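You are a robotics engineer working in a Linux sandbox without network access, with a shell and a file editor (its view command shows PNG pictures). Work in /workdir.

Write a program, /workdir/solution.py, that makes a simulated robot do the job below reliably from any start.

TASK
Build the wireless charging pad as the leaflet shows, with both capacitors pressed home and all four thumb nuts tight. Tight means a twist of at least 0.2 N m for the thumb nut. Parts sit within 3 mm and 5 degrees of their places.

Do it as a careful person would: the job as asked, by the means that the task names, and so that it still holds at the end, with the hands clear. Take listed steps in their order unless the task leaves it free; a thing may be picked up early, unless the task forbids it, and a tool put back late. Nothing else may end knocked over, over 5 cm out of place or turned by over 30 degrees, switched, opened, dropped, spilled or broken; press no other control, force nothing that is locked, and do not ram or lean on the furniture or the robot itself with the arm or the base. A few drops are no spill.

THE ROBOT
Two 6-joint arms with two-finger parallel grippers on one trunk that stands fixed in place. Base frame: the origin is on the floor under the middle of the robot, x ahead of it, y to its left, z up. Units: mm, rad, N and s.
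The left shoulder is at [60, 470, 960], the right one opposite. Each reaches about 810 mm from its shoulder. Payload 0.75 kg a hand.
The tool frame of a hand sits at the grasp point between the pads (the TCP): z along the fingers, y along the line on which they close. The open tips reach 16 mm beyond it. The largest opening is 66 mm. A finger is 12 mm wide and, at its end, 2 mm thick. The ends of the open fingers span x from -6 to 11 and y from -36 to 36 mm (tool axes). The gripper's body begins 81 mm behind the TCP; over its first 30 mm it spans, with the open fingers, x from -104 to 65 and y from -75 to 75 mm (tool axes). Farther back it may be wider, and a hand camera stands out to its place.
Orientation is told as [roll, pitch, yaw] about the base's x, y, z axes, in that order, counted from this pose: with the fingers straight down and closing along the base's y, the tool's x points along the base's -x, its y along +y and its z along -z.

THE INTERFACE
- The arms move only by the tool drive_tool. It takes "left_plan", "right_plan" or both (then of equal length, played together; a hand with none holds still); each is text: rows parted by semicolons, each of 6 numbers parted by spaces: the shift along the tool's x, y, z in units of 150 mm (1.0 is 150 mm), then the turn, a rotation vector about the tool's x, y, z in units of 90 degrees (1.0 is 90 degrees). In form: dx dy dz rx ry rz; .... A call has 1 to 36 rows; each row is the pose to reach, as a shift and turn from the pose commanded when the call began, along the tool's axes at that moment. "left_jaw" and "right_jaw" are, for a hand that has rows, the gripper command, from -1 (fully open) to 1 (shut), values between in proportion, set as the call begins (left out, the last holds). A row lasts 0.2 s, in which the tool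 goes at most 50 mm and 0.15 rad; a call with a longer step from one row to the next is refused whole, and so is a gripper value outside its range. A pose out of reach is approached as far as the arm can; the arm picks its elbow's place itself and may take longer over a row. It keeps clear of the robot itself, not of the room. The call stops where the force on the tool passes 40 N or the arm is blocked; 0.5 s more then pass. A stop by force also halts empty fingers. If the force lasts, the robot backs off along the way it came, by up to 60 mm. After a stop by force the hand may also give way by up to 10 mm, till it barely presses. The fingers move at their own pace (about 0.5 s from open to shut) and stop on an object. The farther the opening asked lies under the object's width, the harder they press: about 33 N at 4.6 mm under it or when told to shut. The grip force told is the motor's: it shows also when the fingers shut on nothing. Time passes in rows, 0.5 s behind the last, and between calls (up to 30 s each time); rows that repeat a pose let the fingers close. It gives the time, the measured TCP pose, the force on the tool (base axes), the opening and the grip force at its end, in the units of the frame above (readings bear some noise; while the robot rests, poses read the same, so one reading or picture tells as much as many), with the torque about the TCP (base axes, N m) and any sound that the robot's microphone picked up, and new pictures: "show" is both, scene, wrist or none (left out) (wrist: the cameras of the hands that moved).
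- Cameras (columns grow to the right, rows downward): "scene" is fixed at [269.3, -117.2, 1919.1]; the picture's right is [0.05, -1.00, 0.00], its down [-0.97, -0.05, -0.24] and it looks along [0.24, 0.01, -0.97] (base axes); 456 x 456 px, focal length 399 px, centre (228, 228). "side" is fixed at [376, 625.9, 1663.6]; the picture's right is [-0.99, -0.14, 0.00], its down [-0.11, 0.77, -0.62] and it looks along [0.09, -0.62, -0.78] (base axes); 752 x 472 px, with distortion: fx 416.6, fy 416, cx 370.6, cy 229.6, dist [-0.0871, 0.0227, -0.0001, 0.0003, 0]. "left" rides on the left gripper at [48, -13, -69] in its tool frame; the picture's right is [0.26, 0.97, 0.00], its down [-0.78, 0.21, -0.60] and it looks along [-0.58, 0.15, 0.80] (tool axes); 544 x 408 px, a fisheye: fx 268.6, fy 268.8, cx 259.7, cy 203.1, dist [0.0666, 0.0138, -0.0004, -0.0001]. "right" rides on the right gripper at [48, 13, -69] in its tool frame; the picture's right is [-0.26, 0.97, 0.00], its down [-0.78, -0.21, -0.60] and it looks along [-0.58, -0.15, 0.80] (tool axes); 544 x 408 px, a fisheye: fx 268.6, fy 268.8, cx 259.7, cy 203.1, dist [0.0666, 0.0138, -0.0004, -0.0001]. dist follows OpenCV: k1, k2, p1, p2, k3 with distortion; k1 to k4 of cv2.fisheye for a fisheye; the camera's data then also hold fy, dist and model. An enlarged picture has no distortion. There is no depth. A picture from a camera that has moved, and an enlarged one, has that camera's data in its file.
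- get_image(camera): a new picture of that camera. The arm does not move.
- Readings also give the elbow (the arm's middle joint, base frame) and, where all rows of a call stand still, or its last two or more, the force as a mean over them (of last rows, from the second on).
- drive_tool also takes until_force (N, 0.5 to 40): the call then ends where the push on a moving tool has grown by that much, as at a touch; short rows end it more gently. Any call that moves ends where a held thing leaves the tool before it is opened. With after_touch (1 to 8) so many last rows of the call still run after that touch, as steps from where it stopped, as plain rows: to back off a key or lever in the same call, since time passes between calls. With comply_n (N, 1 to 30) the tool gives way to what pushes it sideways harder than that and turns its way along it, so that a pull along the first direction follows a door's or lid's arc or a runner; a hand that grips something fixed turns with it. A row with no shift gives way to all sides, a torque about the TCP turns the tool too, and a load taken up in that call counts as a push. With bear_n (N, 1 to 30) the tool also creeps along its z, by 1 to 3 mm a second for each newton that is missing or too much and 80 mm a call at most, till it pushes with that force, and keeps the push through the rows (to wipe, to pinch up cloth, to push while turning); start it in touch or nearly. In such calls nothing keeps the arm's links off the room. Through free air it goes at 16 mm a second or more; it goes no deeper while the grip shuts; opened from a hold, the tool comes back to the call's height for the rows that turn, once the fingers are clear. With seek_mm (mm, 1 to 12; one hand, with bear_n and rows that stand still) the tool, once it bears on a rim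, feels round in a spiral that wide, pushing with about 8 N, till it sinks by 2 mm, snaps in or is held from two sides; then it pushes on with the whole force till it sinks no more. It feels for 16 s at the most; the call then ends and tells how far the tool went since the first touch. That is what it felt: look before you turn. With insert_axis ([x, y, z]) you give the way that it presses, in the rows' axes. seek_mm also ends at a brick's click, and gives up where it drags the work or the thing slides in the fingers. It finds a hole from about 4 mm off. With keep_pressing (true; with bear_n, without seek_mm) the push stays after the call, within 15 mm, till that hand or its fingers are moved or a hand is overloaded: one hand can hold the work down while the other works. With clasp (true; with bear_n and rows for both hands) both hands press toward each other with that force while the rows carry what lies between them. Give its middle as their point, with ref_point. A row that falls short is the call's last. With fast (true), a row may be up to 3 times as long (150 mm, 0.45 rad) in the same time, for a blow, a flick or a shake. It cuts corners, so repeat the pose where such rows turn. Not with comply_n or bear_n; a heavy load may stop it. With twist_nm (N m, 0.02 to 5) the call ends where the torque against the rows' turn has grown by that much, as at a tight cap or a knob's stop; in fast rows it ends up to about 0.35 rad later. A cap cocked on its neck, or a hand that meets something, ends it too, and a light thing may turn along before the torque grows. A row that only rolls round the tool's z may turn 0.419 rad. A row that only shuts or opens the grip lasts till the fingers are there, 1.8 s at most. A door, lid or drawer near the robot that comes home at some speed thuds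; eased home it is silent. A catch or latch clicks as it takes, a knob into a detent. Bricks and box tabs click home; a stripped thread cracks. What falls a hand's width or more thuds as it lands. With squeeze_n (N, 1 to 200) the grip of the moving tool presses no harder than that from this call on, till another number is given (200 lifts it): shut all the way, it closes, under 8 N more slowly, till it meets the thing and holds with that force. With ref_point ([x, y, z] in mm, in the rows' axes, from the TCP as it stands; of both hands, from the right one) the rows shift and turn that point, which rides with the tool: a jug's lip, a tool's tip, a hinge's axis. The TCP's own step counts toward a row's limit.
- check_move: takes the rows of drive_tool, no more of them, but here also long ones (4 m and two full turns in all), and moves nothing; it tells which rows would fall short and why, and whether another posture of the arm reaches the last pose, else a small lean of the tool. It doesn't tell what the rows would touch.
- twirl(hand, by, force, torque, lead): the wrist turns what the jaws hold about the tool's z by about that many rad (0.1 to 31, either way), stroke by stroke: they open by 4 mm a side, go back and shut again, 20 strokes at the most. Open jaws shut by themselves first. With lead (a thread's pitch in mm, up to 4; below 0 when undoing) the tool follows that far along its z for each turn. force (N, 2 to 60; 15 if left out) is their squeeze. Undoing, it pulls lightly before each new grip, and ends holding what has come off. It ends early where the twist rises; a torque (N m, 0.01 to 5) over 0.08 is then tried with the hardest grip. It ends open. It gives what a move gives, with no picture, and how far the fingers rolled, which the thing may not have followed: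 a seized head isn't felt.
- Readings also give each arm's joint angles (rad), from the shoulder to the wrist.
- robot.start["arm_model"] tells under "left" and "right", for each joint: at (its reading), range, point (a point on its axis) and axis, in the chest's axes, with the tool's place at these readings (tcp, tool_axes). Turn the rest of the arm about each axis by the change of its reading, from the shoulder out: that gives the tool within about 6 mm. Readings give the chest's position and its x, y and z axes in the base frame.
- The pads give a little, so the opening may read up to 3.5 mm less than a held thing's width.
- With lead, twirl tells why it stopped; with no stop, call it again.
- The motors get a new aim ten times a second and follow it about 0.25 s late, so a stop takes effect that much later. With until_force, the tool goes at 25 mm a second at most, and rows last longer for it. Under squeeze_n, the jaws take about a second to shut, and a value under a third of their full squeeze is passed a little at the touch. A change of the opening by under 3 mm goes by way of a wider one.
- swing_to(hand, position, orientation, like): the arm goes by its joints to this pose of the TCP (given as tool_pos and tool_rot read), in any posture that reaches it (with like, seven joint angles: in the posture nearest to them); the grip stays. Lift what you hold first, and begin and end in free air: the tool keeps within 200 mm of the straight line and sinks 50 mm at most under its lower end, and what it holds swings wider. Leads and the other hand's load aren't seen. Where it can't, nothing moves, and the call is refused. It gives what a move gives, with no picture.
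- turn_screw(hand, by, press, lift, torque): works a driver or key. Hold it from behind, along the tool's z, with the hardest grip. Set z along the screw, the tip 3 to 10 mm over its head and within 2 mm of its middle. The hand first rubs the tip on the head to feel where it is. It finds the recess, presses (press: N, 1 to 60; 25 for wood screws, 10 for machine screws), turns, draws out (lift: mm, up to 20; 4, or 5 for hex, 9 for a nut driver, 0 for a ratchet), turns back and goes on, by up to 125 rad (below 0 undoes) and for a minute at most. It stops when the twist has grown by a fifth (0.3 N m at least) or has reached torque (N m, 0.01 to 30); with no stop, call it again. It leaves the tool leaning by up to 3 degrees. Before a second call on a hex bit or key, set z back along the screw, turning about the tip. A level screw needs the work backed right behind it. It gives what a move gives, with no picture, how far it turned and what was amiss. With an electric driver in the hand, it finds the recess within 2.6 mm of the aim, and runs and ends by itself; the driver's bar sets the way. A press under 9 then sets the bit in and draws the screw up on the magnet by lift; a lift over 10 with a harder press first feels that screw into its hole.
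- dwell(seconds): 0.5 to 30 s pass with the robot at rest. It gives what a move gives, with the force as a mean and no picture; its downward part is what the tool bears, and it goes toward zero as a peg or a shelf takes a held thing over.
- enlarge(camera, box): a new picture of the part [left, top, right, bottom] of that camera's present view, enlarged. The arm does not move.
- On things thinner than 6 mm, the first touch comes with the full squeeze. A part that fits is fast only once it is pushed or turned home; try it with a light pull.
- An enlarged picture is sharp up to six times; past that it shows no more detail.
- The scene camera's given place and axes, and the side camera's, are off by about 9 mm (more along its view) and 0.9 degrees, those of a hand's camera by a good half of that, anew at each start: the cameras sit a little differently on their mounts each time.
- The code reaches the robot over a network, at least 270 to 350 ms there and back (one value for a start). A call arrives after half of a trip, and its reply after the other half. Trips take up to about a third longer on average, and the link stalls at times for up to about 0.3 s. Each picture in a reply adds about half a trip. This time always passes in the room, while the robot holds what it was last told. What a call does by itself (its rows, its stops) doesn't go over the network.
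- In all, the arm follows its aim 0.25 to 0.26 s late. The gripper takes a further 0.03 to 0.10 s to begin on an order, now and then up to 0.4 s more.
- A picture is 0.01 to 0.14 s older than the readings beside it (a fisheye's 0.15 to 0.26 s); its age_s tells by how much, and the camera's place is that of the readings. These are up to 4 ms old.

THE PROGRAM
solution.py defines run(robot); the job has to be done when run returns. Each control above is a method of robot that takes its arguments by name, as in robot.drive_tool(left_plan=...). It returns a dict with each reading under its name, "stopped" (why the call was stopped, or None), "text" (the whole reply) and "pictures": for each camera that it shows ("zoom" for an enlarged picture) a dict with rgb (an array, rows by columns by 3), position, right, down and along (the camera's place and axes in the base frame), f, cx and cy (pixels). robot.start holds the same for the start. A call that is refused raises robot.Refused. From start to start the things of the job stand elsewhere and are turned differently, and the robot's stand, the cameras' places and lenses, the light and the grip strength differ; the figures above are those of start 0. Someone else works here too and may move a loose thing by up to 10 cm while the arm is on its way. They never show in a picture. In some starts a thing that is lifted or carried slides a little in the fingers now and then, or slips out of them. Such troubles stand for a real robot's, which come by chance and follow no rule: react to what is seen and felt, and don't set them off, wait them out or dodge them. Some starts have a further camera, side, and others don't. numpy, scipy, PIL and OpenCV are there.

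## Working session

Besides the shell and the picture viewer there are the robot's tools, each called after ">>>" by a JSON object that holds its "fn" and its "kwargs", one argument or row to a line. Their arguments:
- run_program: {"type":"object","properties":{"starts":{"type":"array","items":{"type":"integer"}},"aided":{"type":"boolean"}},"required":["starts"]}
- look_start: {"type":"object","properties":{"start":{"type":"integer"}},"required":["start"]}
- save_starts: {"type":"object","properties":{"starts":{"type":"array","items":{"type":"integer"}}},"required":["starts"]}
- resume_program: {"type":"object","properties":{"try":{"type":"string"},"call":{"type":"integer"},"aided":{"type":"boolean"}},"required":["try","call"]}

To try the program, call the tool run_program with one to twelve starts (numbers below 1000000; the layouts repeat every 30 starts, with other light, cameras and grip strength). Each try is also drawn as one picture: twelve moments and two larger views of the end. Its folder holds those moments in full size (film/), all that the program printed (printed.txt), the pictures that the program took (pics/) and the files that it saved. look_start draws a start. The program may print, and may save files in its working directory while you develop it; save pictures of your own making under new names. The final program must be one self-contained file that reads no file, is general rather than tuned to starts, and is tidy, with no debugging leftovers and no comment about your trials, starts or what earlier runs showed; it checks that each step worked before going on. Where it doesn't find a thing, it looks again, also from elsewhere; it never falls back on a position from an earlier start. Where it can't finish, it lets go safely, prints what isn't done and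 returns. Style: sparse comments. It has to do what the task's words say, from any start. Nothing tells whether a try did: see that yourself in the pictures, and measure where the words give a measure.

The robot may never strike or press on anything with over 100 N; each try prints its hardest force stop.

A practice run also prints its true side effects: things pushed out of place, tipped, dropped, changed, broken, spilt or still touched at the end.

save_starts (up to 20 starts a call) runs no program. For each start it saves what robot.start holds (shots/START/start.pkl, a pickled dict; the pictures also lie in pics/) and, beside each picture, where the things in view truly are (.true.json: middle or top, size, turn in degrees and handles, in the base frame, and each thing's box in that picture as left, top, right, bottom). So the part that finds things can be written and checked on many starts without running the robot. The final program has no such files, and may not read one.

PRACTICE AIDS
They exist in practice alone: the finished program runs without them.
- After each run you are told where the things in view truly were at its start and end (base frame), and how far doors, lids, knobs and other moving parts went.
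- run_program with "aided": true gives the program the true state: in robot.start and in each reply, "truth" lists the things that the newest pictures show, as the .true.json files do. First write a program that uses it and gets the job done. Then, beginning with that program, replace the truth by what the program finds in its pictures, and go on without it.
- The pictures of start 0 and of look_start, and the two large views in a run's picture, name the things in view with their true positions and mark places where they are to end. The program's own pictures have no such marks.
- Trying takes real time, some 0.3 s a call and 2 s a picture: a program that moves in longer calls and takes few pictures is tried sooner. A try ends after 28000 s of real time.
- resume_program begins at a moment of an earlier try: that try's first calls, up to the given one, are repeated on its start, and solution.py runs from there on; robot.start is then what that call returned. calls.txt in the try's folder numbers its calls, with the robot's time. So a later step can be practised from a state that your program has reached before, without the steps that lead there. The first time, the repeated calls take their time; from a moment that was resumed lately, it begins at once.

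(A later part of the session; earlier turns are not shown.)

```bash
cd /workdir && cat src/70_work.py
```

```text
# ---------------------------------------------------------------- the job

LOOK_HEIGHT, HOVER = 45., 4.


class Grip:
    """A part in a hand: the hold in which it was taken, its pose in the tool's frame, and by how much the camera misjudges that."""

    def __init__(self, part, hold, held):
        self.arm, self.part, self.hold, self.held, self.skew = hold.arm, part, hold, held, np.eye(4)

    def tool_for(self, T):
        return T @ inv(self.held)

    def lost(self):
        return self.arm.width < self.hold.width - 6

    def learn_skew(self, fit, eye):
        """While the part still rests, its height and pitch are better known than they can be seen."""
        tool = self.arm.tool
        sight, pitch = np.r_[unit(apply(tool, PINCH) - eye), 0, 0, 0], np.r_[0, 0, 0, tool[:3, 1]]
        doubt, known = np.linalg.inv(fit.weight) + np.outer(sight, sight) + np.outer(pitch, pitch) * 1e-4, np.array([np.r_[UP, 0, 0, 0], pitch])
        miss = known @ difference(self.hold.part, fit.pose)
        if abs(miss[0]) < 3 and abs(miss[1]) < .04:
            step = doubt @ known.T @ np.linalg.solve(known @ doubt @ known.T + np.diag([.3, .003]) ** 2, miss)
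            self.skew = inv(tool) @ nudged(fit.pose, step) @ inv(fit.pose) @ tool
            log('skew', miss * (1, 57.3), step * K)


class Target:
    """Where a seat truly lies, about the place at which it is seen, going by the tries that missed it."""

    SPOTS = grid(steps_to(2.7, .3), steps_to(2.7, .3), [0])

    def __init__(self, slack):
        self.slack, self.odds = slack, np.exp(-(self.SPOTS ** 2).sum(1) / .8)

    def missed_at(self, miss):
        self.odds *= np.clip(np.linalg.norm(self.SPOTS[:, :2] - miss[:2], axis=1) / self.slack - .35, .1, 1)

    def best(self):
        distances = np.linalg.norm(self.SPOTS - self.SPOTS[:, None], axis=2)
        return self.SPOTS[(np.exp(-(distances / self.slack) ** 2) @ self.odds).argmax()]


def sits(kind, T, place, height):
    """Whether a part in that pose is in its place, and no higher than so much."""
    miss = difference(T, kind.nearest(place, T))
    return norm(miss[:2]) < 2 and miss[2] < height + 1.8 and norm(miss[3:]) < (.1 if kind.round else .055)


class Job(Scout):
    def __init__(self, robot):
        super().__init__(robot)
        self.grip = None

    def reach_for(self, arm, tool, opening):
        for _ in range(3):
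            arm.home_in(raised(tool, 22), 22, jaw=opening)
            if gap(arm.tool, tool) < 1.3:
                break
        arm.sink(arm.tool[2, 3] - tool[2, 3])
        if arm.tool[2, 3] - tool[2, 3] > 1.3:
            arm.sink(min(arm.tool[2, 3] - tool[2, 3], 3))
        log('reached', difference(arm.tool, tool) * K)
        if not alike(arm.tool, tool, 5., .06):
            raise Trouble('the fingers met something')

    def close_on(self, arm, width, squeeze=200, **options):
        arm.set_jaws(0., squeeze_n=squeeze, **options)
        log('shut', arm.width, 'of', width, arm.reply[arm.side + '_grip_force'])
        if not -3.2 < arm.width - width < 1.5:
            raise Trouble('the jaws did not close on what was meant')

    def let_go(self, arm, opening):
        arm.relax()
        arm.load, self.grip = 0., None
        arm.set_jaws(opening)
        arm.rise(55, look=True)
        return view_from(arm)

    def side_view(self, arm, point, tool):
        """A look at the point from well aside of where the camera is with the tool in that pose."""
        poses = np.array([looking_at(arm, point, 175, turn, high=0.) for turn in steps_to(2.1, .3)])
        sights = unit((np.array([tool, *poses]) @ arm.mount)[:, :3, 3] - point)
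        roll = np.abs(arm.joints_for(poses)[:, 5] - arm.joints_for(tool)[5])
        return self.look_from(arm, poses[(strain(arm, poses) + 12 * np.maximum(sights[1:] @ sights[0], .78) + .3 * roll).argmin()])

    def approach(self, part, hold):
        """Looks at a part from over its grasp. False if the grasp has to be planned anew."""
        arm, before = hold.arm, part.pose
        views = [] if part.flat else [self.side_view(arm, before[:3, 3], raised(hold.tool, LOOK_HEIGHT))]
        if not self.refit(part, [self.visit(arm, within_reach(arm.side, raised(hold.tool, LOOK_HEIGHT)), jaw=66.)] + views):
            self.find_again(part)
            return False
        after = part.kind.nearest(part.pose, before)
        hold.part, hold.tool = (after @ inv(before) @ T for T in (hold.part, hold.tool))
        return alike(after, before, 3., .1)

    def take(self, part, hold):
        arm = hold.arm
        part.misses.append(hold.tool)
        self.reach_for(arm, hold.tool, hold.opening)
        held = inv(arm.tool) @ hold.part
        held[1, 3] = (inv(hold.tool) @ hold.part)[1, 3]
        self.close_on(arm, hold.width, look=True)
        part.misses.pop()
        self.grip = Grip(part, hold, held)
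        self.fit_held(resting=part.flat)
        arm.load = part.kind.weight
        arm.rise(LOOK_HEIGHT)
        self.check_grip()

    def check_grip(self):
        grip = self.grip
        if grip.lost():
            raise Trouble('a %s slipped out of the hand' % grip.part.kind.name)
        grip.part.pose = grip.arm.tool @ grip.held

    def fit_held(self, resting=False):
        """Sees how the part sits in the hand."""
        self.check_grip()
        grip = self.grip
        arm, part, kind, seen = grip.arm, grip.part, grip.part.kind, inv(grip.skew) @ grip.held
        tool, view, guess = arm.tool, view_from(arm).among(self.bench.shapes(part)), arm.tool @ seen
        axes, spin = np.kron(np.eye(2), tool[:3, :3]), np.r_[0, 0, 0, guess[:3, 2]] * .06 * (kind.round or kind is COIL)
        prior = np.linalg.inv(axes @ np.diag([1.2, .3, 1.2, .008, .05, .008]) ** 2 @ axes.T + np.outer(spin, spin))
        fit = Fit([view], kind.shape, guess, prior, 4., doubtful=True)
        if fit.support < .7:
            slips = [difference(tool @ shifted(about(PINCH - 4 * UP, rot_y(a * DEG)), (x, 0, z)) @ seen, guess)
                     for x, z, a in grid(steps_to(7.5, 1.5), steps_to(7.5, 1.5), steps_to(24, 3))]
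            other = Fit([view], kind.shape, roughly(view, kind.shape, guess, slips), prior, 5., doubtful=True)
            fit = other if other.support > fit.support + .12 else fit
        log('held %.2f' % fit.support, fit.count, difference(inv(tool) @ fit.pose, seen) * K, 'w %.1f' % arm.width)
        snap('held', fit, kind, guess, [view], tool=tool)
        if fit.support > .35:
            if resting:
                grip.learn_skew(fit, view.eye)
            grip.held = grip.skew @ inv(tool) @ fit.pose
            part.pose = tool @ grip.held

    def hold_at(self, places, prices=0.):
        """The best way to bring the held part to one of some places, or None."""
        grip = self.grip
        ways = Ways([grip.arm], self.bench.relief(grip.part), grip.part.kind, places, inv(grip.held)[None], np.array([grip.hold.width]))
        costs = ways.cost[:, 0, 0] + prices
        return ways.hold(costs.argmin(), 0, 0) if costs.min(initial=NEVER) < NEVER else None

    def set_down(self, hold):
        grip = self.grip
        arm, part = grip.arm, grip.part
        self.visit(arm, raised(grip.tool_for(hold.part), 28), grip)
        self.fit_held()
        goal = grip.tool_for(hold.part)
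        arm.home_in(raised(goal, 6), 6)
        arm.sink(arm.tool[2, 3] - goal[2, 3] + 2)
        log('down', difference(arm.tool, goal) * K)
        part.pose, part.misses = shifted(hold.part, (arm.tool - goal)[:3, 3] * (1, 1, 0)), []
        part.flat = part.flat or not alike(hold.part, grip.hold.part, 3., .1)
        if not self.refit(part, [self.let_go(arm, hold.opening)]):
            self.find_again(part)

    def set_aside(self):
        """Sets the held part down wherever there is room, or else where it was."""
        arm, part = self.grip.arm, self.grip.part
        spots = [lambda p, easy=easy: stretch(arm, p, easy) + np.linalg.norm(p - part.pose[:3, 3], axis=1) / 250 for easy in (400., 520.)]
        self.set_down(self.hold_at(*parking_places(self.bench.relief(part), self.bench.surfaces(), part.kind, spots, 5)) or self.grip.hold)

    def sight_seat(self, seat):
        """From the newest picture: the tool's pose for the held part in its seat."""
        self.fit_held()
        return self.grip.tool_for(self.fit_base(view_from(self.grip.arm)) @ seat)

    def line_up(self, seat, offset):
        """Brings the held part just over its seat."""
        arm, kind = self.grip.arm, self.grip.part.kind
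        goal = self.sight_seat(seat)
        for attempt in range(4):
            arm.home_in(shifted(goal, offset + UP * (kind.entry + HOVER)), min(kind.entry, 12) + HOVER, look=True)
            goal = self.sight_seat(seat)
            miss = difference(arm.tool, shifted(goal, offset))
            log('lined up', offset[:2], miss * K)
            if norm(miss[:2]) + abs(miss[5]) * kind.shape.radius * (not kind.round) < kind.slack + .1 * attempt and norm(miss[3:5]) < .03:
                break
        return goal

    def lower(self, goal):
        """Lowers the held part step by step. Tells whether it went in, and how far off it was as it met the seat."""
        arm, kind = self.grip.arm, self.grip.part.kind
        aimed = height = arm.tool[2, 3] - goal[2, 3]
        step, give, miss = height - kind.entry + 4.5, 2.5, difference(arm.tool, goal)
        while True:
            arm.sink(step)
            aimed, height = aimed - step, arm.tool[2, 3] - goal[2, 3]
            log('lower', aimed, difference(arm.tool, goal) * K, np.array(arm.reply[arm.side + '_wrist_force']))
            if height - aimed > give or aimed < kind.stop - 1 and height < kind.stop + .8 or arm.clicked:
                return height < kind.stop + 2 or arm.clicked, miss
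            step, give = min(max(aimed - kind.stop + 1.5, 2.), 6. if height > kind.entry - 18 else 14.), 5.

    def press_home(self):
        """Pushes a capacitor harder and harder till it clicks."""
        arm = self.grip.arm
        for _ in range(8):
            if not arm.clicked:
                arm.push_harder(-2.5 * UP)
                log('press', arm.tool[:3, 3], np.array(arm.reply[arm.side + '_wrist_force']))
        return arm.clicked

    def seat(self, hold, seat):
        """Puts the held part in its seat and looks whether it is."""
        grip, bench = self.grip, self.bench
        arm, part, kind = grip.arm, grip.part, grip.part.kind
        turned, target = seat @ kind.nearest(np.eye(4), inv(bench.base @ seat) @ hold.part), Target(kind.slack)
        self.visit(arm, raised(grip.tool_for(bench.base @ turned), kind.entry + HOVER + 25), grip)
        arm.clicked = False
        for _ in range(10):
            goal = self.line_up(turned, target.best())
            entered, miss = self.lower(goal)
            if entered and not arm.clicked:
                arm.drive([arm.aim], look=True)
                goal = self.sight_seat(turned)
                log('in', difference(part.pose, goal @ grip.held) * K)
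                entered = sits(kind, part.pose, goal @ grip.held, kind.stop) and (kind is not CAPACITOR or self.press_home())
            if entered:
                part.pose, part.flat = arm.tool @ grip.held, False
                return self.inspect(part, seat, self.let_go(arm, hold.opening))
            target.missed_at(miss)
            arm.rise(goal[2, 3] + kind.entry + HOVER + 18 - arm.tool[2, 3], look=True)
        self.set_aside()

    def seen_in(self, part, seat, views):
        """Counts the part as in the seat if the views show it there."""
        bench, kind, bases = self.bench, part.kind, [self.fit_base(view) for view in views]
        views = [view.among(bench.shapes(part)) for view in views]
        for view, base in zip(views, bases):
            view.camera = bench.base @ inv(base) @ view.camera
        place, height = bench.base @ seat, kind.stop * (kind is NUT and not part.tight)
        guess = raised(kind.nearest(place, part.pose), height)
        fits = [Fit(views, kind.shape, guess, belief(2, 2, 3, .06, .06, .06), reach, doubtful=True) for reach in (3., 6.)]
        fit = max(fits, key=lambda fit: fit.support + .04 * sits(kind, fit.pose, place, height))
        log('inspect', kind.name, '%.2f' % fit.support, fit.count, difference(fit.pose, kind.nearest(place, fit.pose)) * K)
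        snap('inspect', fit, kind, guess, views)
        if fit.support < .4 or not sits(kind, fit.pose, place, height):
            return False
        found = inv(bench.base) @ fit.pose
        part.seat = flat(*found[:2, 3], seat[2, 3], yaw_of(found)) if kind in (COIL, COVER) else seat
        part.pose, bench.just_found = bench.base @ part.seat, False
        return True

    def inspect(self, part, seat, view):
        views = [view, self.side_view(view.arm, part.pose[:3, 3], view.arm.tool)]
        if not self.seen_in(part, seat, views):
            more = self.look_round(part.pose[:3, 3])
            if not self.seen_in(part, seat, views + more):
                self.find_again(part, more)

    def carry(self, part, take, leave, seat=None):
        log('carry', part.kind.name, show(take), '->', show(leave), 'seat' if seat is not None else 'stop')
        if not self.approach(part, take):
            return
        self.take(part, take)
        if not alike(self.grip.tool_for(leave.part), leave.tool, 3., .07):
            leave = self.hold_at([leave.part])
        if leave is None:
            self.set_aside()
        elif seat is None:
            self.set_down(leave)
        else:
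            self.seat(leave, seat)

    def make_room(self, part):
        """Moves the nearest neighbour of a part that can't be taken."""
        bench = self.bench
        if not self.refit(part, self.look_round(part.pose[:3, 3])):
            return self.find_again(part)
        if bench.next_carry(self.arms, part.kind)[1] is None:
            for other in sorted(bench.loose(), key=lambda other: gap(other.pose, part.pose))[1:4]:
                take, leave = bench.carry_aside(self.arms, other, [(Shape([rod('unknown', 0, 0, (120, 0), (120, 30))], 100.), flat(*part.pose[:2, 3], BENCH))])
                if take:
                    return self.carry(other, take, leave)

    def recover(self):
        """After a mishap: empties the hand and lifts it."""
        for arm in self.arms:
            grip = self.grip if self.grip and self.grip.arm is arm else None
            holding = grip and not grip.lost()
            if grip and not holding:
                self.grip, arm.load = None, 0.
            if not arm.parked:
                if not holding:
                    arm.set_jaws(min(arm.width + 10, 66.))
                arm.rise(70 if arm.tool[2, 3] < BENCH + 170 else 0)
            if not arm.synced:
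                arm.sync()
            if holding:
                self.set_aside()
            elif grip:
                grip.part.pose = arm.tool @ grip.held
                self.find_again(grip.part)
        if self.bench.lost:
            self.find_base_again()

    def persist(self, done, step, tries, what):
        """Repeats a step until its work is done."""
        shaken = False
        for _ in range(tries):
            try:
                if shaken:
                    self.recover()
                    shaken = False
                if done():
                    return
                if overdue(self): break  # dev
                checkpoint(self)
                step()
            except (Trouble, self.robot.Refused) as trouble:
                log('TROUBLE', trouble)
                shaken = True
        if shaken or not done():
            raise Trouble(what)

    def clear_lane(self, goal):
        bench = self.bench
        lane = bench.lane_to(goal)
        for part in bench.in_the_way(lane, 6):
            take, leave = bench.carry_aside(self.arms, part, lane)
            if take:
                return self.carry(part, take, leave)
        self.make_room(part)

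    def slide_base(self, goal):
        """Slides the base over the bench by its post, or by the cover's handle once that is fast."""
        bench = self.bench
        cover = next((part for part in bench.parts if part.kind is COVER and part.seat is not None), None)
        grasps, width = (cover.seat @ COVER.grasps[COVER.widths < 20], 16.) if cover else (POST_GRASPS, 20.)
        room, _ = crowding(bench.relief(), bench.base @ grasps, np.full(len(grasps), width + 10))
        costs = np.array([room + strain(arm, bench.base @ grasps) + strain(arm, goal @ grasps) for arm in self.arms])
        which, best = np.unravel_index(costs.argmin(), costs.shape)
        arm, grasp = self.arms[which], grasps[best]
        log('slide', arm.side, costs.min(), difference(goal, bench.base) * K)
        if costs.min() >= NEVER:
            raise Trouble('the base is out of reach')
        base = self.fit_base(self.visit(arm, raised(bench.base @ grasp, LOOK_HEIGHT), jaw=66.))
        self.reach_for(arm, base @ grasp, width + 16)
        held, shift = inv(arm.tool) @ base, difference(goal, bench.base)
        self.close_on(arm, width)
        count, lead = int(norm(shift[:3]) / 30) + 2, np.zeros(6)
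        for k in [*range(1, count + 1), count]:
            place = nudged(base, shift * k / count) @ inv(held)
            arm.move(nudged(place, lead), 8., push=6 * unit(shift[:3]))
            lead = np.clip(lead + difference(place, arm.tool) * (.8, .8, 0, 0, 0, .5), -25, 25)
            log('sliding', difference(arm.tool, place) * K, lead * K)
            bench.move_base(level_base(arm.tool @ held))
        self.fit_base(self.let_go(arm, width + 16))

    def mount_next(self, kind):
        bench = self.bench
        slack = [part for part in bench.parts if part.kind is NUT and part.seat is not None and not part.tight]
        if slack:
            return self.tighten(slack[0])
        if not bench.loose(kind):
            return self.search(kind)
        part, take, leave, seat = bench.next_carry(self.arms, kind)
        if take is None:
            self.make_room(part)
        else:
            self.carry(part, take, leave, seat)

    def turn_nut(self, arm, poses, **options):
        """Turns the nut in the jaws; gives the twist that it then bears."""
        arm.follow(poses, **options)
        twist = np.dot(arm.reply[arm.side + '_moment'], arm.tool[:3, 2]) / arm.tool[2, 2]
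        log('turned', difference(arm.tool, poses[-1]) * K, 'lag', (ik(arm.side, arm.aim) - arm.q) * 1000, 'M', np.array(arm.reply[arm.side + '_moment']) * 100,
            'F', np.array(arm.reply[arm.side + '_wrist_force']), 'twist %.2f' % twist, 'w %.1f g %.0f' % (arm.width, arm.reply[arm.side + '_grip_force']))
        return twist

    def nut_height(self, nut, view, height):
        """The base as the view shows it, and how high the nut stands over its seat."""
        base = self.fit_base(view)
        guess = raised(base @ nut.seat, height)
        view = view.among(self.bench.shapes(nut))
        fit = Fit([view], NUT.shape, guess, belief(.05, .05, 3, .002, .002, .002), 6., doubtful=True)
        log('nut %.2f' % fit.support, fit.count, difference(fit.pose, base @ nut.seat) * K)
        snap('nut', fit, NUT, guess, [view])
        return base, fit.pose[2, 3] - (base @ nut.seat)[2, 3]

    def tighten(self, nut):
        bench, width = self.bench, NUT.widths[0]
        arm, stroke = bench.best_stroke(self.arms, nut)
        log('tighten', arm.side, len(stroke), 'lean %.0f' % (np.arccos(-stroke[0][2, 2]) / DEG))
        base, height = self.nut_height(nut, self.visit(arm, raised(bench.base @ stroke[0], LOOK_HEIGHT), jaw=66.), NUT.stop)
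        self.reach_for(arm, base @ stroke[0], width + 14)
        for count in range(int(10 * 48 / len(stroke))):
            poses = list(base @ stroke)
            twist = self.turn_nut(arm, poses[:1] * 4 + [raised(T, -k / 24) for k, T in enumerate(poses)], jaw=width - 2.6)
            arm.follow(poses[-1:] * 3 + poses[:0:-2] + poses[:1], jaw=width + 14, fast=True, look=count % 3 == 0)
            log('back', count, difference(arm.tool, poses[0]) * K)
            if count % 3 == 0:
                base, height = self.nut_height(nut, view_from(arm), height)
            if twist > .13:
                break
        self.close_on(arm, width)
        for k in range(1, 3 * len(stroke) - 3):
            if self.turn_nut(arm, [base @ nudged(stroke[k // 3], difference(stroke[k // 3 + 1], stroke[k // 3]) * (k % 3) / 3)] * 2) > .4 or k > 18:
                break
        nut.tight = True
        self.seen_in(nut, nut.seat, [self.let_go(arm, width + 14), self.side_view(arm, nut.pose[:3, 3], arm.tool)])

    def build(self):
        bench = self.bench
        if not bench.fixtures:  # dev
            self.persist(lambda: all(arm.synced for arm in self.arms), lambda: [arm.sync() for arm in self.arms], 3, 'the arms do not move')
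        self.persist(lambda: bench.fixtures, self.get_bearings, 4, 'the base and the trays were not found')
        goal = bench.work_place()
        if not any(part.seat is not None for part in bench.parts):  # dev
            self.persist(lambda: not bench.in_the_way(bench.lane_to(goal), 6), lambda: self.clear_lane(goal), 20, 'there is no room for the base')
            self.persist(lambda: alike(bench.base, goal, 9., .08), lambda: self.slide_base(goal), 5, 'the base could not be drawn within reach')
        for kind in stages(self):
            self.persist(lambda: bench.complete(kind), lambda: self.mount_next(kind), 10 + 8 * len(kind.seats), 'not every %s is fitted' % kind.name)


def run(robot):
    job = resume(robot) or Job(Spy(robot))
    watch(job)
    try:
        job.build()
    except Trouble as trouble:
        print('Not done: %s.' % trouble)
    checkpoint(job)
    for arm in job.arms:
        job.park(arm)
    log('END')
```

```bash
cd /workdir && cat src/30_parts.py src/35_relief.py src/50_plan.py
```

```text
# ---------------------------------------------------------------- the things

PLATE, STUD_TOP = 11., 57.
STUDS = [(-70., 74.), (-70., -74.), (70., 74.), (70., -74.)]
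POCKETS = [flat(0, 0, 0, PI / 6 + k * PI / 3) @ flat(47, 0, 0) for k in range(6)]
PLATE_CORNERS = np.array([[-90., -90, 0], [138, -90, 0], [138, 90, 0], [-90, 90, 0]])
FRONT_EDGE, LANE = -220., 130.
WORK_X, OVERHANG = 390., 12.


def base_solids():
    """The origin is on the plate's top under the post; x points to the sockets."""
    solids = [block('plate', (-89.4, 136.6), (-89.1, 89.1), (-1.5, 0)), rod('white', 0, 0, (10, 0), (10, 28), (7, 30))]
    bracket = [block('black', (25.35, 27.95), (-10.45, 10.45), (0, 4.8), ((26, 27.95), (-10.45, 10.45)))]
    bracket += [block('black', (15, 27.95), (7.85 * s, 10.45 * s), (0, 4.8), ((15, 27.95), (8.5 * s, 10.45 * s))) for s in (-1, 1)]
    for pocket in POCKETS:
        solids += placed(pocket, bracket) + placed(pocket @ flat(0, 0, 0, PI), bracket)
    for x, y in STUDS:
        solids.append(rod('steel', x, y, (3, 0), (3, 55), (2, STUD_TOP), sides=10))
    for s in (-1, 1):
        solids += [rod('white', 96, 16 * s, (6.1, 0), (6.1, 12), sides=14),
                   rod('gold', 96, 16 * s, (2.9, 12), (2.9, 21.8), (1.9, 22.8), sides=10),
                   block('black', (111.7, 128.3), (60 * s - 21.3, 60 * s + 21.3), (0, 6.9))]
    return solids


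def tray_solids(y0, y1):
    """The trays, the bench and the backdrop have their origin on the bench, midway between the trays."""
    return ([block('tray', (-169, 139), (y0 + 1, y1 - 1), (0, 5))]
            + [block('tray', x, (y0, y1), (0, 11)) for x in ((-170, -167), (137, 140))]
            + [block('tray', (-170, 140), y, (0, 11)) for y in ((y0, y0 + 3), (y1 - 3, y1))])


def backdrop_solids():
    """The leaflet, the trays of leads and the cloth, which are only to be kept clear of."""
    return [block('unknown', (168, 420), (-212, 212), (0, 270), ((305, 420), (-212, 212))),
            block('unknown', (262, 420), (-470, 470), (0, 20)), rod('unknown', 255, 665, (170, 0), (130, 50))]


def fingers(width):
    wedge = block('finger', (-16, 16.6), (4, 19.8), (-25, 16), ((-1.2, 8.7), (0, 1.7)))
    knuckle = block('unknown', (-22, 22), (4.5, 38), (-36, -23), ((-16.5, 17.2), (3, 21)))
    root = block('unknown', (-30, 22), (4.5, 38), (-70, -36))
    return Shape([s for side in (-1, 1) for s in placed(pose((0, side * width / 2, 0), np.diag([1, side, 1])), [wedge, knuckle, root])], 1.)


def coil_solids():
    solids = [rod('copper', 0, 0, (69.4, 3.6), (69.4, 4.8), (68.4, 5.8), sides=40), rod('beige', 0, 0, (74, 0), (74, 3.6), sides=40),
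              disc('beige', 0, 0, 28.5, 5.8, 28), rod('beige', 0, 0, (17.8, 3.6), (17.8, 24), sides=24),
              disc('hole', 0, 0, 10.6, 24, 20), block('beige', (70, 106), (-27.8, 27.8), (0, 3.2))]
    return solids + [disc('eyelet', 96, y, 7, 3.7) for y in (-16, 16)]


BASE = Shape(base_solids())
TRAYS = [Shape(tray_solids(LANE, 400) + [block('pink', (x - 12, x + 12), (332, 382), (5, 13)) for x in (25, 95)], 3.),
         Shape(tray_solids(-400, -LANE) + [block('pink', (-26.5, 108.5), (y - 4.5, y + 4.5), (5, 19)) for y in (-220, -310)]
               + [rod('black', x, -178 - 58 * k, (2.4, 5), (2.4, 15), sides=8) for x in (-85, -137) for k in range(4)], 3.)]
TABLE = Shape([block('mat', (FRONT_EDGE, 420), (-800, 800), (-1, 0))], .5)
FLOOR = Shape([block('floor', (-2000, 0), (-2000, 2000), (-101, -100))], 50.)
BACKDROP = Shape(backdrop_solids(), 50.)
STAND = Shape([block('unknown', (0, 176), (-700, 700), (BENCH, 838))], 100.)
PINCH = np.array([3.7, 0., 16.])
HALF_TURNS = [pose(R=R) for R in (np.eye(3), rot_z(PI), rot_x(PI), rot_y(PI))]
SPINS = [flat(0, 0, 0, a) for a in np.arange(24) * PI / 12]


def pinches(closing, width, depths, leans, centres=((0, 0, 0),)):
    """Grasps as (tool in the part's frame, width, cost). The jaws close along y of the given axes; the tips
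    pass the centre by the depth. Later depths and centres are the less favoured."""
    return [(pose(centre, closing @ rot_y(lean) @ DOWN) @ pose(UP * depth - PINCH), width, .5 * i + .7 * (j > 0))
            for lean in leans for i, depth in enumerate(depths) for j, centre in enumerate(centres)]


class Kind:
    """A kind of part. Its first solid is the one to look for, by its hue and by whether it is light or dark.
    turns leave it as it is; rests are the directions in it that can point up; entry is the height over
    a seat at which it first meets the base, stop that to which it slides freely, and slack how far it may be off as it enters."""

    def __init__(self, name, solids, hue, shade, turns, rests, grasps, seats, entry, stop, slack, weight):
        self.name, self.shape, self.hue, self.shade = name, Shape(solids, 1.), hue, shade
        self.turns, self.rests, self.seats = np.array(turns), np.array(rests, float), seats
        self.grasps, self.widths, self.costs = (np.array(v) for v in zip(*grasps))
        self.entry, self.stop, self.slack, self.weight = entry, stop, slack, weight
        self.round = len(turns) >= len(SPINS)

    def lying(self, up):
        """Its pose on the level z = 0 with that direction up."""
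        R = rot_exp(unit(np.cross(up, UP)) * np.arccos(up[2])) if up[2] > -.99 else rot_x(PI)
        return pose(-UP * (self.shape.corners @ up).min(), R)

    def nearest(self, T, like):
        """Of the poses in which it is the same as in T, the one nearest to another."""
        T = max(T @ self.turns, key=lambda P: np.sum(P[:3, :3] * like[:3, :3]))
        return T @ flat(0, 0, 0, yaw_of(inv(T) @ like)) if self.round else T


ALL_ROUND, UPRIGHT = np.arange(-180, 180, 7.5) * DEG, steps_to(48, 6) * DEG
ALONG_X, ALONG_Y = rot_z(PI / 2), np.eye(3)
BAR = Kind(
    'ferrite bar', [block('ferrite', (-24.9, 24.9), (-7.4, 7.4), (-5.9, 5.9))], 'grey', -1, HALF_TURNS, [UP, (0, 1, 0)],
    pinches(ALONG_Y, 15, (4, 2, -.5), UPRIGHT, [(0, 0, 0), (6, 0, 0), (-6, 0, 0)])
    + pinches(rot_x(PI / 2), 12, (4, 2), UPRIGHT) + pinches(ALONG_X, 50, (3.5, 1.5), steps_to(90, 7.5) * DEG),
    [raised(T, 6) for T in POCKETS], 4.8, 0., .9, .45)
COIL = Kind(
    'coil', coil_solids(), 'copper', 0, [np.eye(4)], [UP],
    [g for spin in SPINS for g in pinches(spin[:3, :3], 35.5, (6, 3), steps_to(40, 8) * DEG, [(0, 0, 15)])],
    [flat(0, 0, 12)], 18., 0., 1.8, 2.5)
CAPACITOR = Kind(
    'capacitor', [block('red', (-20.8, 20.8), (-9.75, 9.75), (-14.8, 14.8))]
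    + [block('steel', (x - 1, x + 1), (-2.5, 2.5), (-21, -14.8)) for x in (-15, 15)], 'red', 0, HALF_TURNS[:2],
    [UP, (0, 1, 0), (1, 0, 0), -UP],
    pinches(ALONG_X, 42, (7, 3, -3), ALL_ROUND) + pinches(ALONG_Y, 20, (7, 3, -3), ALL_ROUND),
    [flat(120, y, 22, PI / 2) for y in (-60, 60)], 6., 2., .9, .3)
SPACER = Kind(
    'spacer', [rod('white', 0, 0, (7.95, -20), (7.95, 20))] + [disc('eyelet', 0, 0, 3.6, z) for z in (-20, 20)], 'grey', 1,
    [spin @ flip for spin in SPINS for flip in HALF_TURNS[::2]], [UP, (1, 0, 0)],
    pinches(ALONG_Y, 16, (5, 2.5, -4), steps_to(90, 6) * DEG),
    [flat(x, y, 20) for x, y in STUDS], STUD_TOP, 0., 1.1, .1)
COVER = Kind(
    'cover', [block('black', (-6.8, 6.8), (-24.4, 24.4), (4, 21.5)), block('tint', (-84, 84), (-88, 88), (0, 4))], 'grey', -1,
    HALF_TURNS[:2], [UP],
    pinches(ALONG_X, 16, (6, 3), UPRIGHT, [(0, 0, 13)]) + pinches(ALONG_Y, 50, (6, 3), UPRIGHT, [(0, 0, 13)]),
    [flat(0, 0, 40)], 17., 0., 1.5, 1.4)
NUT = Kind(
    'thumb nut', [rod('gold', 0, 0, (12.3, -3), (12.3, 7), sides=24), rod('gold', 0, 0, (7, -7), (7, -3), sides=16)]
    + [disc('black', 0, 0, 3.3, z) for z in (-7, 7)], 'gold', 0, SPINS, [UP],
    pinches(ALONG_Y, 24.7, (5, 3, 0), ALL_ROUND, [(0, 0, 2)]),
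    [flat(x, y, 51) for x, y in STUDS], 13., 7., 1.1, .3)
CAPACITOR_BODY, HANDLE = Shape(CAPACITOR.shape.solids[:1]), Shape(COVER.shape.solids[:1])
LEAFLET_ORDER = [BAR, COIL, CAPACITOR, SPACER, COVER, NUT]
POST_GRASPS = np.array([T for spin in SPINS for T, _, _ in pinches(spin[:3, :3], 20, (6,), UPRIGHT, [(0, 0, 16)])])


class Part:
    """One part: where it is, and once it is in place, its seat on the base."""

    def __init__(self, kind, T, lies_flat=True):
        self.kind, self.pose, self.flat = kind, T, lies_flat
        self.seat, self.tight, self.misses, self.fresh = None, False, [], False


# ---------------------------------------------------------------- heights

def round_kernel(radius):
    return np.uint8(np.hypot(*np.meshgrid(*[steps_to(radius, 1)] * 2)) <= radius + .3)


class Relief:
    """The height of everything on the bench, on a grid of 1 mm."""

    def __init__(self, centre):
        self.centre, self.origin = np.round(centre[:2]), np.array([150, np.round(centre[1]) - 720])
        self.height = np.full((int(centre[0]) + 250, 1440), BENCH - 100, np.float32)
        self.grown = {}

    def plus(self, shapes):
        relief = copy.copy(self)
        relief.height, relief.grown = self.height.copy(), {}
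        for shape, T in shapes:
            for (_, rings), (normals, offsets) in zip(shape.solids, shape.planes):
                cells = self.cells(apply(T, rings).reshape(-1, 3))
                (i0, j0), (i1, j1) = np.min(cells, 1), np.max(cells, 1) + 1
                x, y = np.arange(i0, i1)[:, None] + self.origin[0] - T[0, 3], np.arange(j0, j1) + self.origin[1] - T[1, 3]
                top, bottom = np.inf, -np.inf
                for (a, b, c), offset in zip(normals @ T[:3, :3].T, offsets):
                    z = (offset + .3 * np.hypot(a, b) - a * x - b * y) / (c if abs(c) > 1e-4 else 1e-4) + T[2, 3]
                    top, bottom = (np.minimum(top, z), bottom) if c > -1e-4 else (top, np.maximum(bottom, z))
                window = relief.height[i0:i1, j0:j1]
                window[:] = np.where(top > np.maximum(bottom, window), top, window)
        return relief

    def cells(self, points):
        return tuple(np.clip((points[..., k] - self.origin[k] + .5).astype(np.int32), 0, self.height.shape[k] - 1) for k in (0, 1))

    def under(self, points, margin=0):
        """The greatest height within the margin of each point."""
        if margin not in self.grown:
            self.grown[margin] = cv2.dilate(self.height, round_kernel(margin)) if margin else self.height
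        return self.grown[margin][self.cells(points)]

    def floor(self, points):
        """The height with all that is thin left out."""
        if 'floor' not in self.grown:
            self.grown['floor'] = np.maximum(cv2.morphologyEx(self.height, cv2.MORPH_OPEN, np.ones((27, 27))), BENCH)
        return self.grown['floor'][self.cells(points)]

    def room(self, points):
        """How far the surface stays level round each point."""
        if 'room' not in self.grown:
            level = (cv2.morphologyEx(self.height, cv2.MORPH_GRADIENT, np.ones((3, 3))) < .3) & (self.height > BENCH - 1)
            self.grown['room'] = cv2.distanceTransform(np.uint8(level), cv2.DIST_L2, 5)
        return self.grown['room'][self.cells(points)]

    def clearance(self, poses, cloud, margin):
        """For each pose of a cloud of points: how far it could sink."""
        out = np.zeros(len(poses))
        for k in range(0, len(poses), 400):
            some = np.float32(poses[k:k + 400])
            points = np.float32(cloud) @ some[:, :3, :3].transpose(0, 2, 1) + some[:, None, :3, 3]
            out[k:k + 400] = (points[..., 2] - self.under(points, margin)).min(1)
        return out


# ---------------------------------------------------------------- planning grasps

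NEVER = 1000.
REGRASP = 3.5
# The jaws' gap on each side of a part, the margin kept round them, and what it costs to work so tightly.
TIGHTNESS = [(9., 4, 0.), (5., 2, .4), (2.5, 1, 1.3)]


def skin(x, y, z, spacing):
    """Points on the surface of a box."""
    points = grid(span(*x, spacing), span(*y, spacing), span(*z, spacing))
    return points[(np.isin(points[:, 0], x) | np.isin(points[:, 1], y) | (np.isin(points[:, 2], z) & (z[0] < z[1])))]


def finger_points(levels, spacing):
    """Points round one finger at some levels along it; y counts from its pad."""
    z = (-75, -55, -45, -25, 16)
    bounds = [np.interp(levels, z, v) for v in ((-22, -28, -28, -16, -1.5), (28, 36, 36, 17, 9), (4, 4, 4, 2, 0), (30, 31, 31, 20, 2))]
    return np.vstack([skin((x0, x1), (y0, y1), (h, h), spacing) for h, x0, x1, y0, y1 in zip(levels, *bounds)])


TIP = finger_points([16, 13.5, 11, 8, 4, 0, -4, -8], 3.5)
KNUCKLE = finger_points(span(-75, -13, 7), 7.)
PALM = np.vstack([skin((-37, 32), (-77, 77), (-110, -73), 12.), skin((26, 65), (-26, 26), (-95, -67), 12.),
                  skin((-116, -66), (-28, 28), (-135, -88), 12.)])


def both_sides(points, opening):
    return np.vstack([(points + (0, opening / 2, 0)) * (1, side, 1) for side in (-1, 1)])


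def hand_points(opening):
    return np.vstack([both_sides(np.vstack([TIP, KNUCKLE]), opening), PALM])


def strain(arm, tools):
    """How awkward it is for the arm to work in each pose."""
    q = arm.joints_for(tools)
    lean, cant = np.arccos(np.clip(-tools[..., 2, 2], -1, 1)), np.abs(tools[..., 2, 1])
    cost = 3 * np.maximum(1.9 - 2 * q[..., 2], 0) ** 2 + (lean / .7) ** 2 + (cant / .2) ** 2 + .05 * q[..., 5] ** 2 + .3 * q[..., 3] ** 2
    can = ((q[..., 2] > .45) & (q[..., 2] < 2.42) & (np.abs(q[..., 3]) < 1.6) & (q[..., 4] > .45) & (q[..., 4] < 2.05)
           & (np.abs(q[..., 5]) < 2.8) & (lean < .9) & (cant < .5))
    return np.where(can, cost, NEVER)


def crowding(relief, tools, widths):
    """For the hand in each pose, round a thing of that width: the cost of the room it has, and the gap its jaws may have."""
    cost, gaps = np.full(len(tools), NEVER), np.zeros(len(tools))
    clear = relief.clearance(tools, PALM, 8) > 4
    for width in np.unique(widths):
        for gap_, margin, price in TIGHTNESS:
            opening = min(width + 2 * gap_, 66)
            some = np.flatnonzero(clear & (widths == width) & (cost == NEVER) & (20 * np.abs(tools[:, 2, 1]) < gap_ - 1))
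            sweep = np.vstack([both_sides(TIP[TIP[:, 1] < 1], w) for w in span(width, opening, 8)[:-1]] + [both_sides(TIP, opening)])
            some = some[relief.clearance(tools[some], sweep, margin) > .6]
            some = some[relief.clearance(tools[some], both_sides(KNUCKLE, opening), 4) > 2]
            cost[some], gaps[some] = price, gap_
    return cost, gaps


class Ways:
    """For each of some places of a part, each arm and each grasp: the best way to hold it there, and its cost."""

    def __init__(self, arms, relief, kind, places, grasps=None, widths=None):
        grasps, widths = (kind.grasps, kind.widths) if grasps is None else (grasps, widths)
        self.arms, self.grasps, self.widths = arms, grasps, widths
        self.places = np.array(places).reshape(-1, 1, 4, 4) @ kind.turns
        shape = (len(places), len(arms), len(grasps))
        self.cost, self.turn, self.gap = np.full(shape, NEVER), np.zeros(shape, int), np.zeros(shape)
        where = np.argwhere(np.einsum('ptk,gk->ptg', self.places[:, :, 2, :3], grasps[:, :3, 2]) < -.6)
        tools = self.places[where[:, 0], where[:, 1]] @ grasps[where[:, 2]]
        strains = np.array([strain(arm, tools) for arm in arms]).reshape(len(arms), -1)
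        some = strains.min(0) < NEVER
        where, strains = where[some], strains[:, some]
        room, gaps = crowding(relief, tools[some], widths[where[:, 2]])
        for k, total in enumerate(np.minimum(strains + room, NEVER)):
            order = np.argsort(-total)
            at = where[order, 0], k, where[order, 2]
            self.cost[at], self.turn[at], self.gap[at] = total[order], where[order, 1], gaps[order]

    def hold(self, place, arm, grasp):
        at = place, arm, grasp
        T = self.places[place, self.turn[at]]
        return Hold(self.arms[arm], T, T @ self.grasps[grasp], self.widths[grasp], self.gap[at])

    def best(self, arm, grasp):
        return self.hold(self.cost[:, arm, grasp].argmin(), arm, grasp)


class Hold:
    """A part's pose with the tool's pose on it."""

    def __init__(self, arm, part, tool, width, gap_):
        self.arm, self.part, self.tool, self.width = arm, part, tool, width
        self.opening = min(width + 2 * gap_, 66.)


def parking_places(relief, fixed, kind, costs, count):
    """Level, free places to set a part down on, with what each costs. Each function in costs picks so many spots."""
    points = level_grid(relief.centre, (240, 520), 0., 6.).reshape(-1, 3)
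    points[:, 2] = relief.under(points)
    room = relief.room(points)
    some = (room > 13) & (np.abs(fixed.under(points) - points[:, 2]) < .1) & (fixed.under(points - (22, 0, 0)) > BENCH - 1)
    points, tight = points[some], np.clip(1.5 - room[some] / 26, 0, 1)
    places, prices = [], []
    for cost in costs:
        price = cost(points) + tight
        for _ in range(count):
            spot = points[price.argmin()]
            if price.min() >= NEVER:
                break
            price[np.linalg.norm(points - spot, axis=1) < 30] = NEVER
            for up in kind.rests[:3] if kind in (BAR, CAPACITOR) else kind.rests[:1]:
                yaws = [0] if kind.round else np.arange(0, 180 if kind is BAR or (up[2] and kind is not COIL) else 360, 15) * DEG
                places += [flat(*spot, yaw) @ kind.lying(up) for yaw in yaws]
                prices += [1. * (kind is CAPACITOR and up[1] == 0)] * len(yaws)
    places, body = np.array(places).reshape(-1, 4, 4), kind.shape.points[::3]
    points = body @ places[:, :3, :3].transpose(0, 2, 1) + places[:, None, :3, 3]
    foot = points[..., 2].min(1, initial=NEVER)[:, None]
    free = ((relief.under(points, 6) < foot + .5) & (relief.under(points) > foot - .5)).all(1)
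    return places[free], np.array(prices)[free]


def stretch(arm, points, easy=520.):
    return (np.maximum(np.linalg.norm(points[:, :2] - SHOULDER[arm.side][:2], axis=1) - easy, 0) / 110) ** 2


def plan_routes(kind, picks, seats, stops, prices):
    """The cost of bringing each part to each seat, by way of up to three stops, and the first carry of each route."""
    grasp_cost = np.tile(kind.costs, len(seats.arms))
    goal = seats.cost.reshape(len(seats.cost), -1).T
    onward, first_stop = goal, np.full(goal.shape, -1)
    if stops is not None and len(prices):
        there = stops.cost.reshape(len(prices), -1)
        for _ in range(3):
            from_stop = (there[:, :, None] + (grasp_cost[:, None] + onward)).min(1) + REGRASP + prices[:, None]
            via = there[:, :, None] + from_stop[:, None]
            onward, first_stop = np.minimum(goal, via.min(0)), np.where(via.min(0) < goal, via.argmin(0), -1)
    totals = np.array([(pick.cost.min(0).ravel() + grasp_cost)[:, None] + onward for pick in picks])

    def carry(part, seat):
        way = totals[part, :, seat].argmin()
        stop, by = first_stop[way, seat], np.unravel_index(way, seats.cost.shape[1:])
        return picks[part].best(*by), (seats.hold(seat, *by) if stop < 0 else stops.hold(stop, *by)), stop < 0

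    return np.minimum(totals.min(1), NEVER), carry
```

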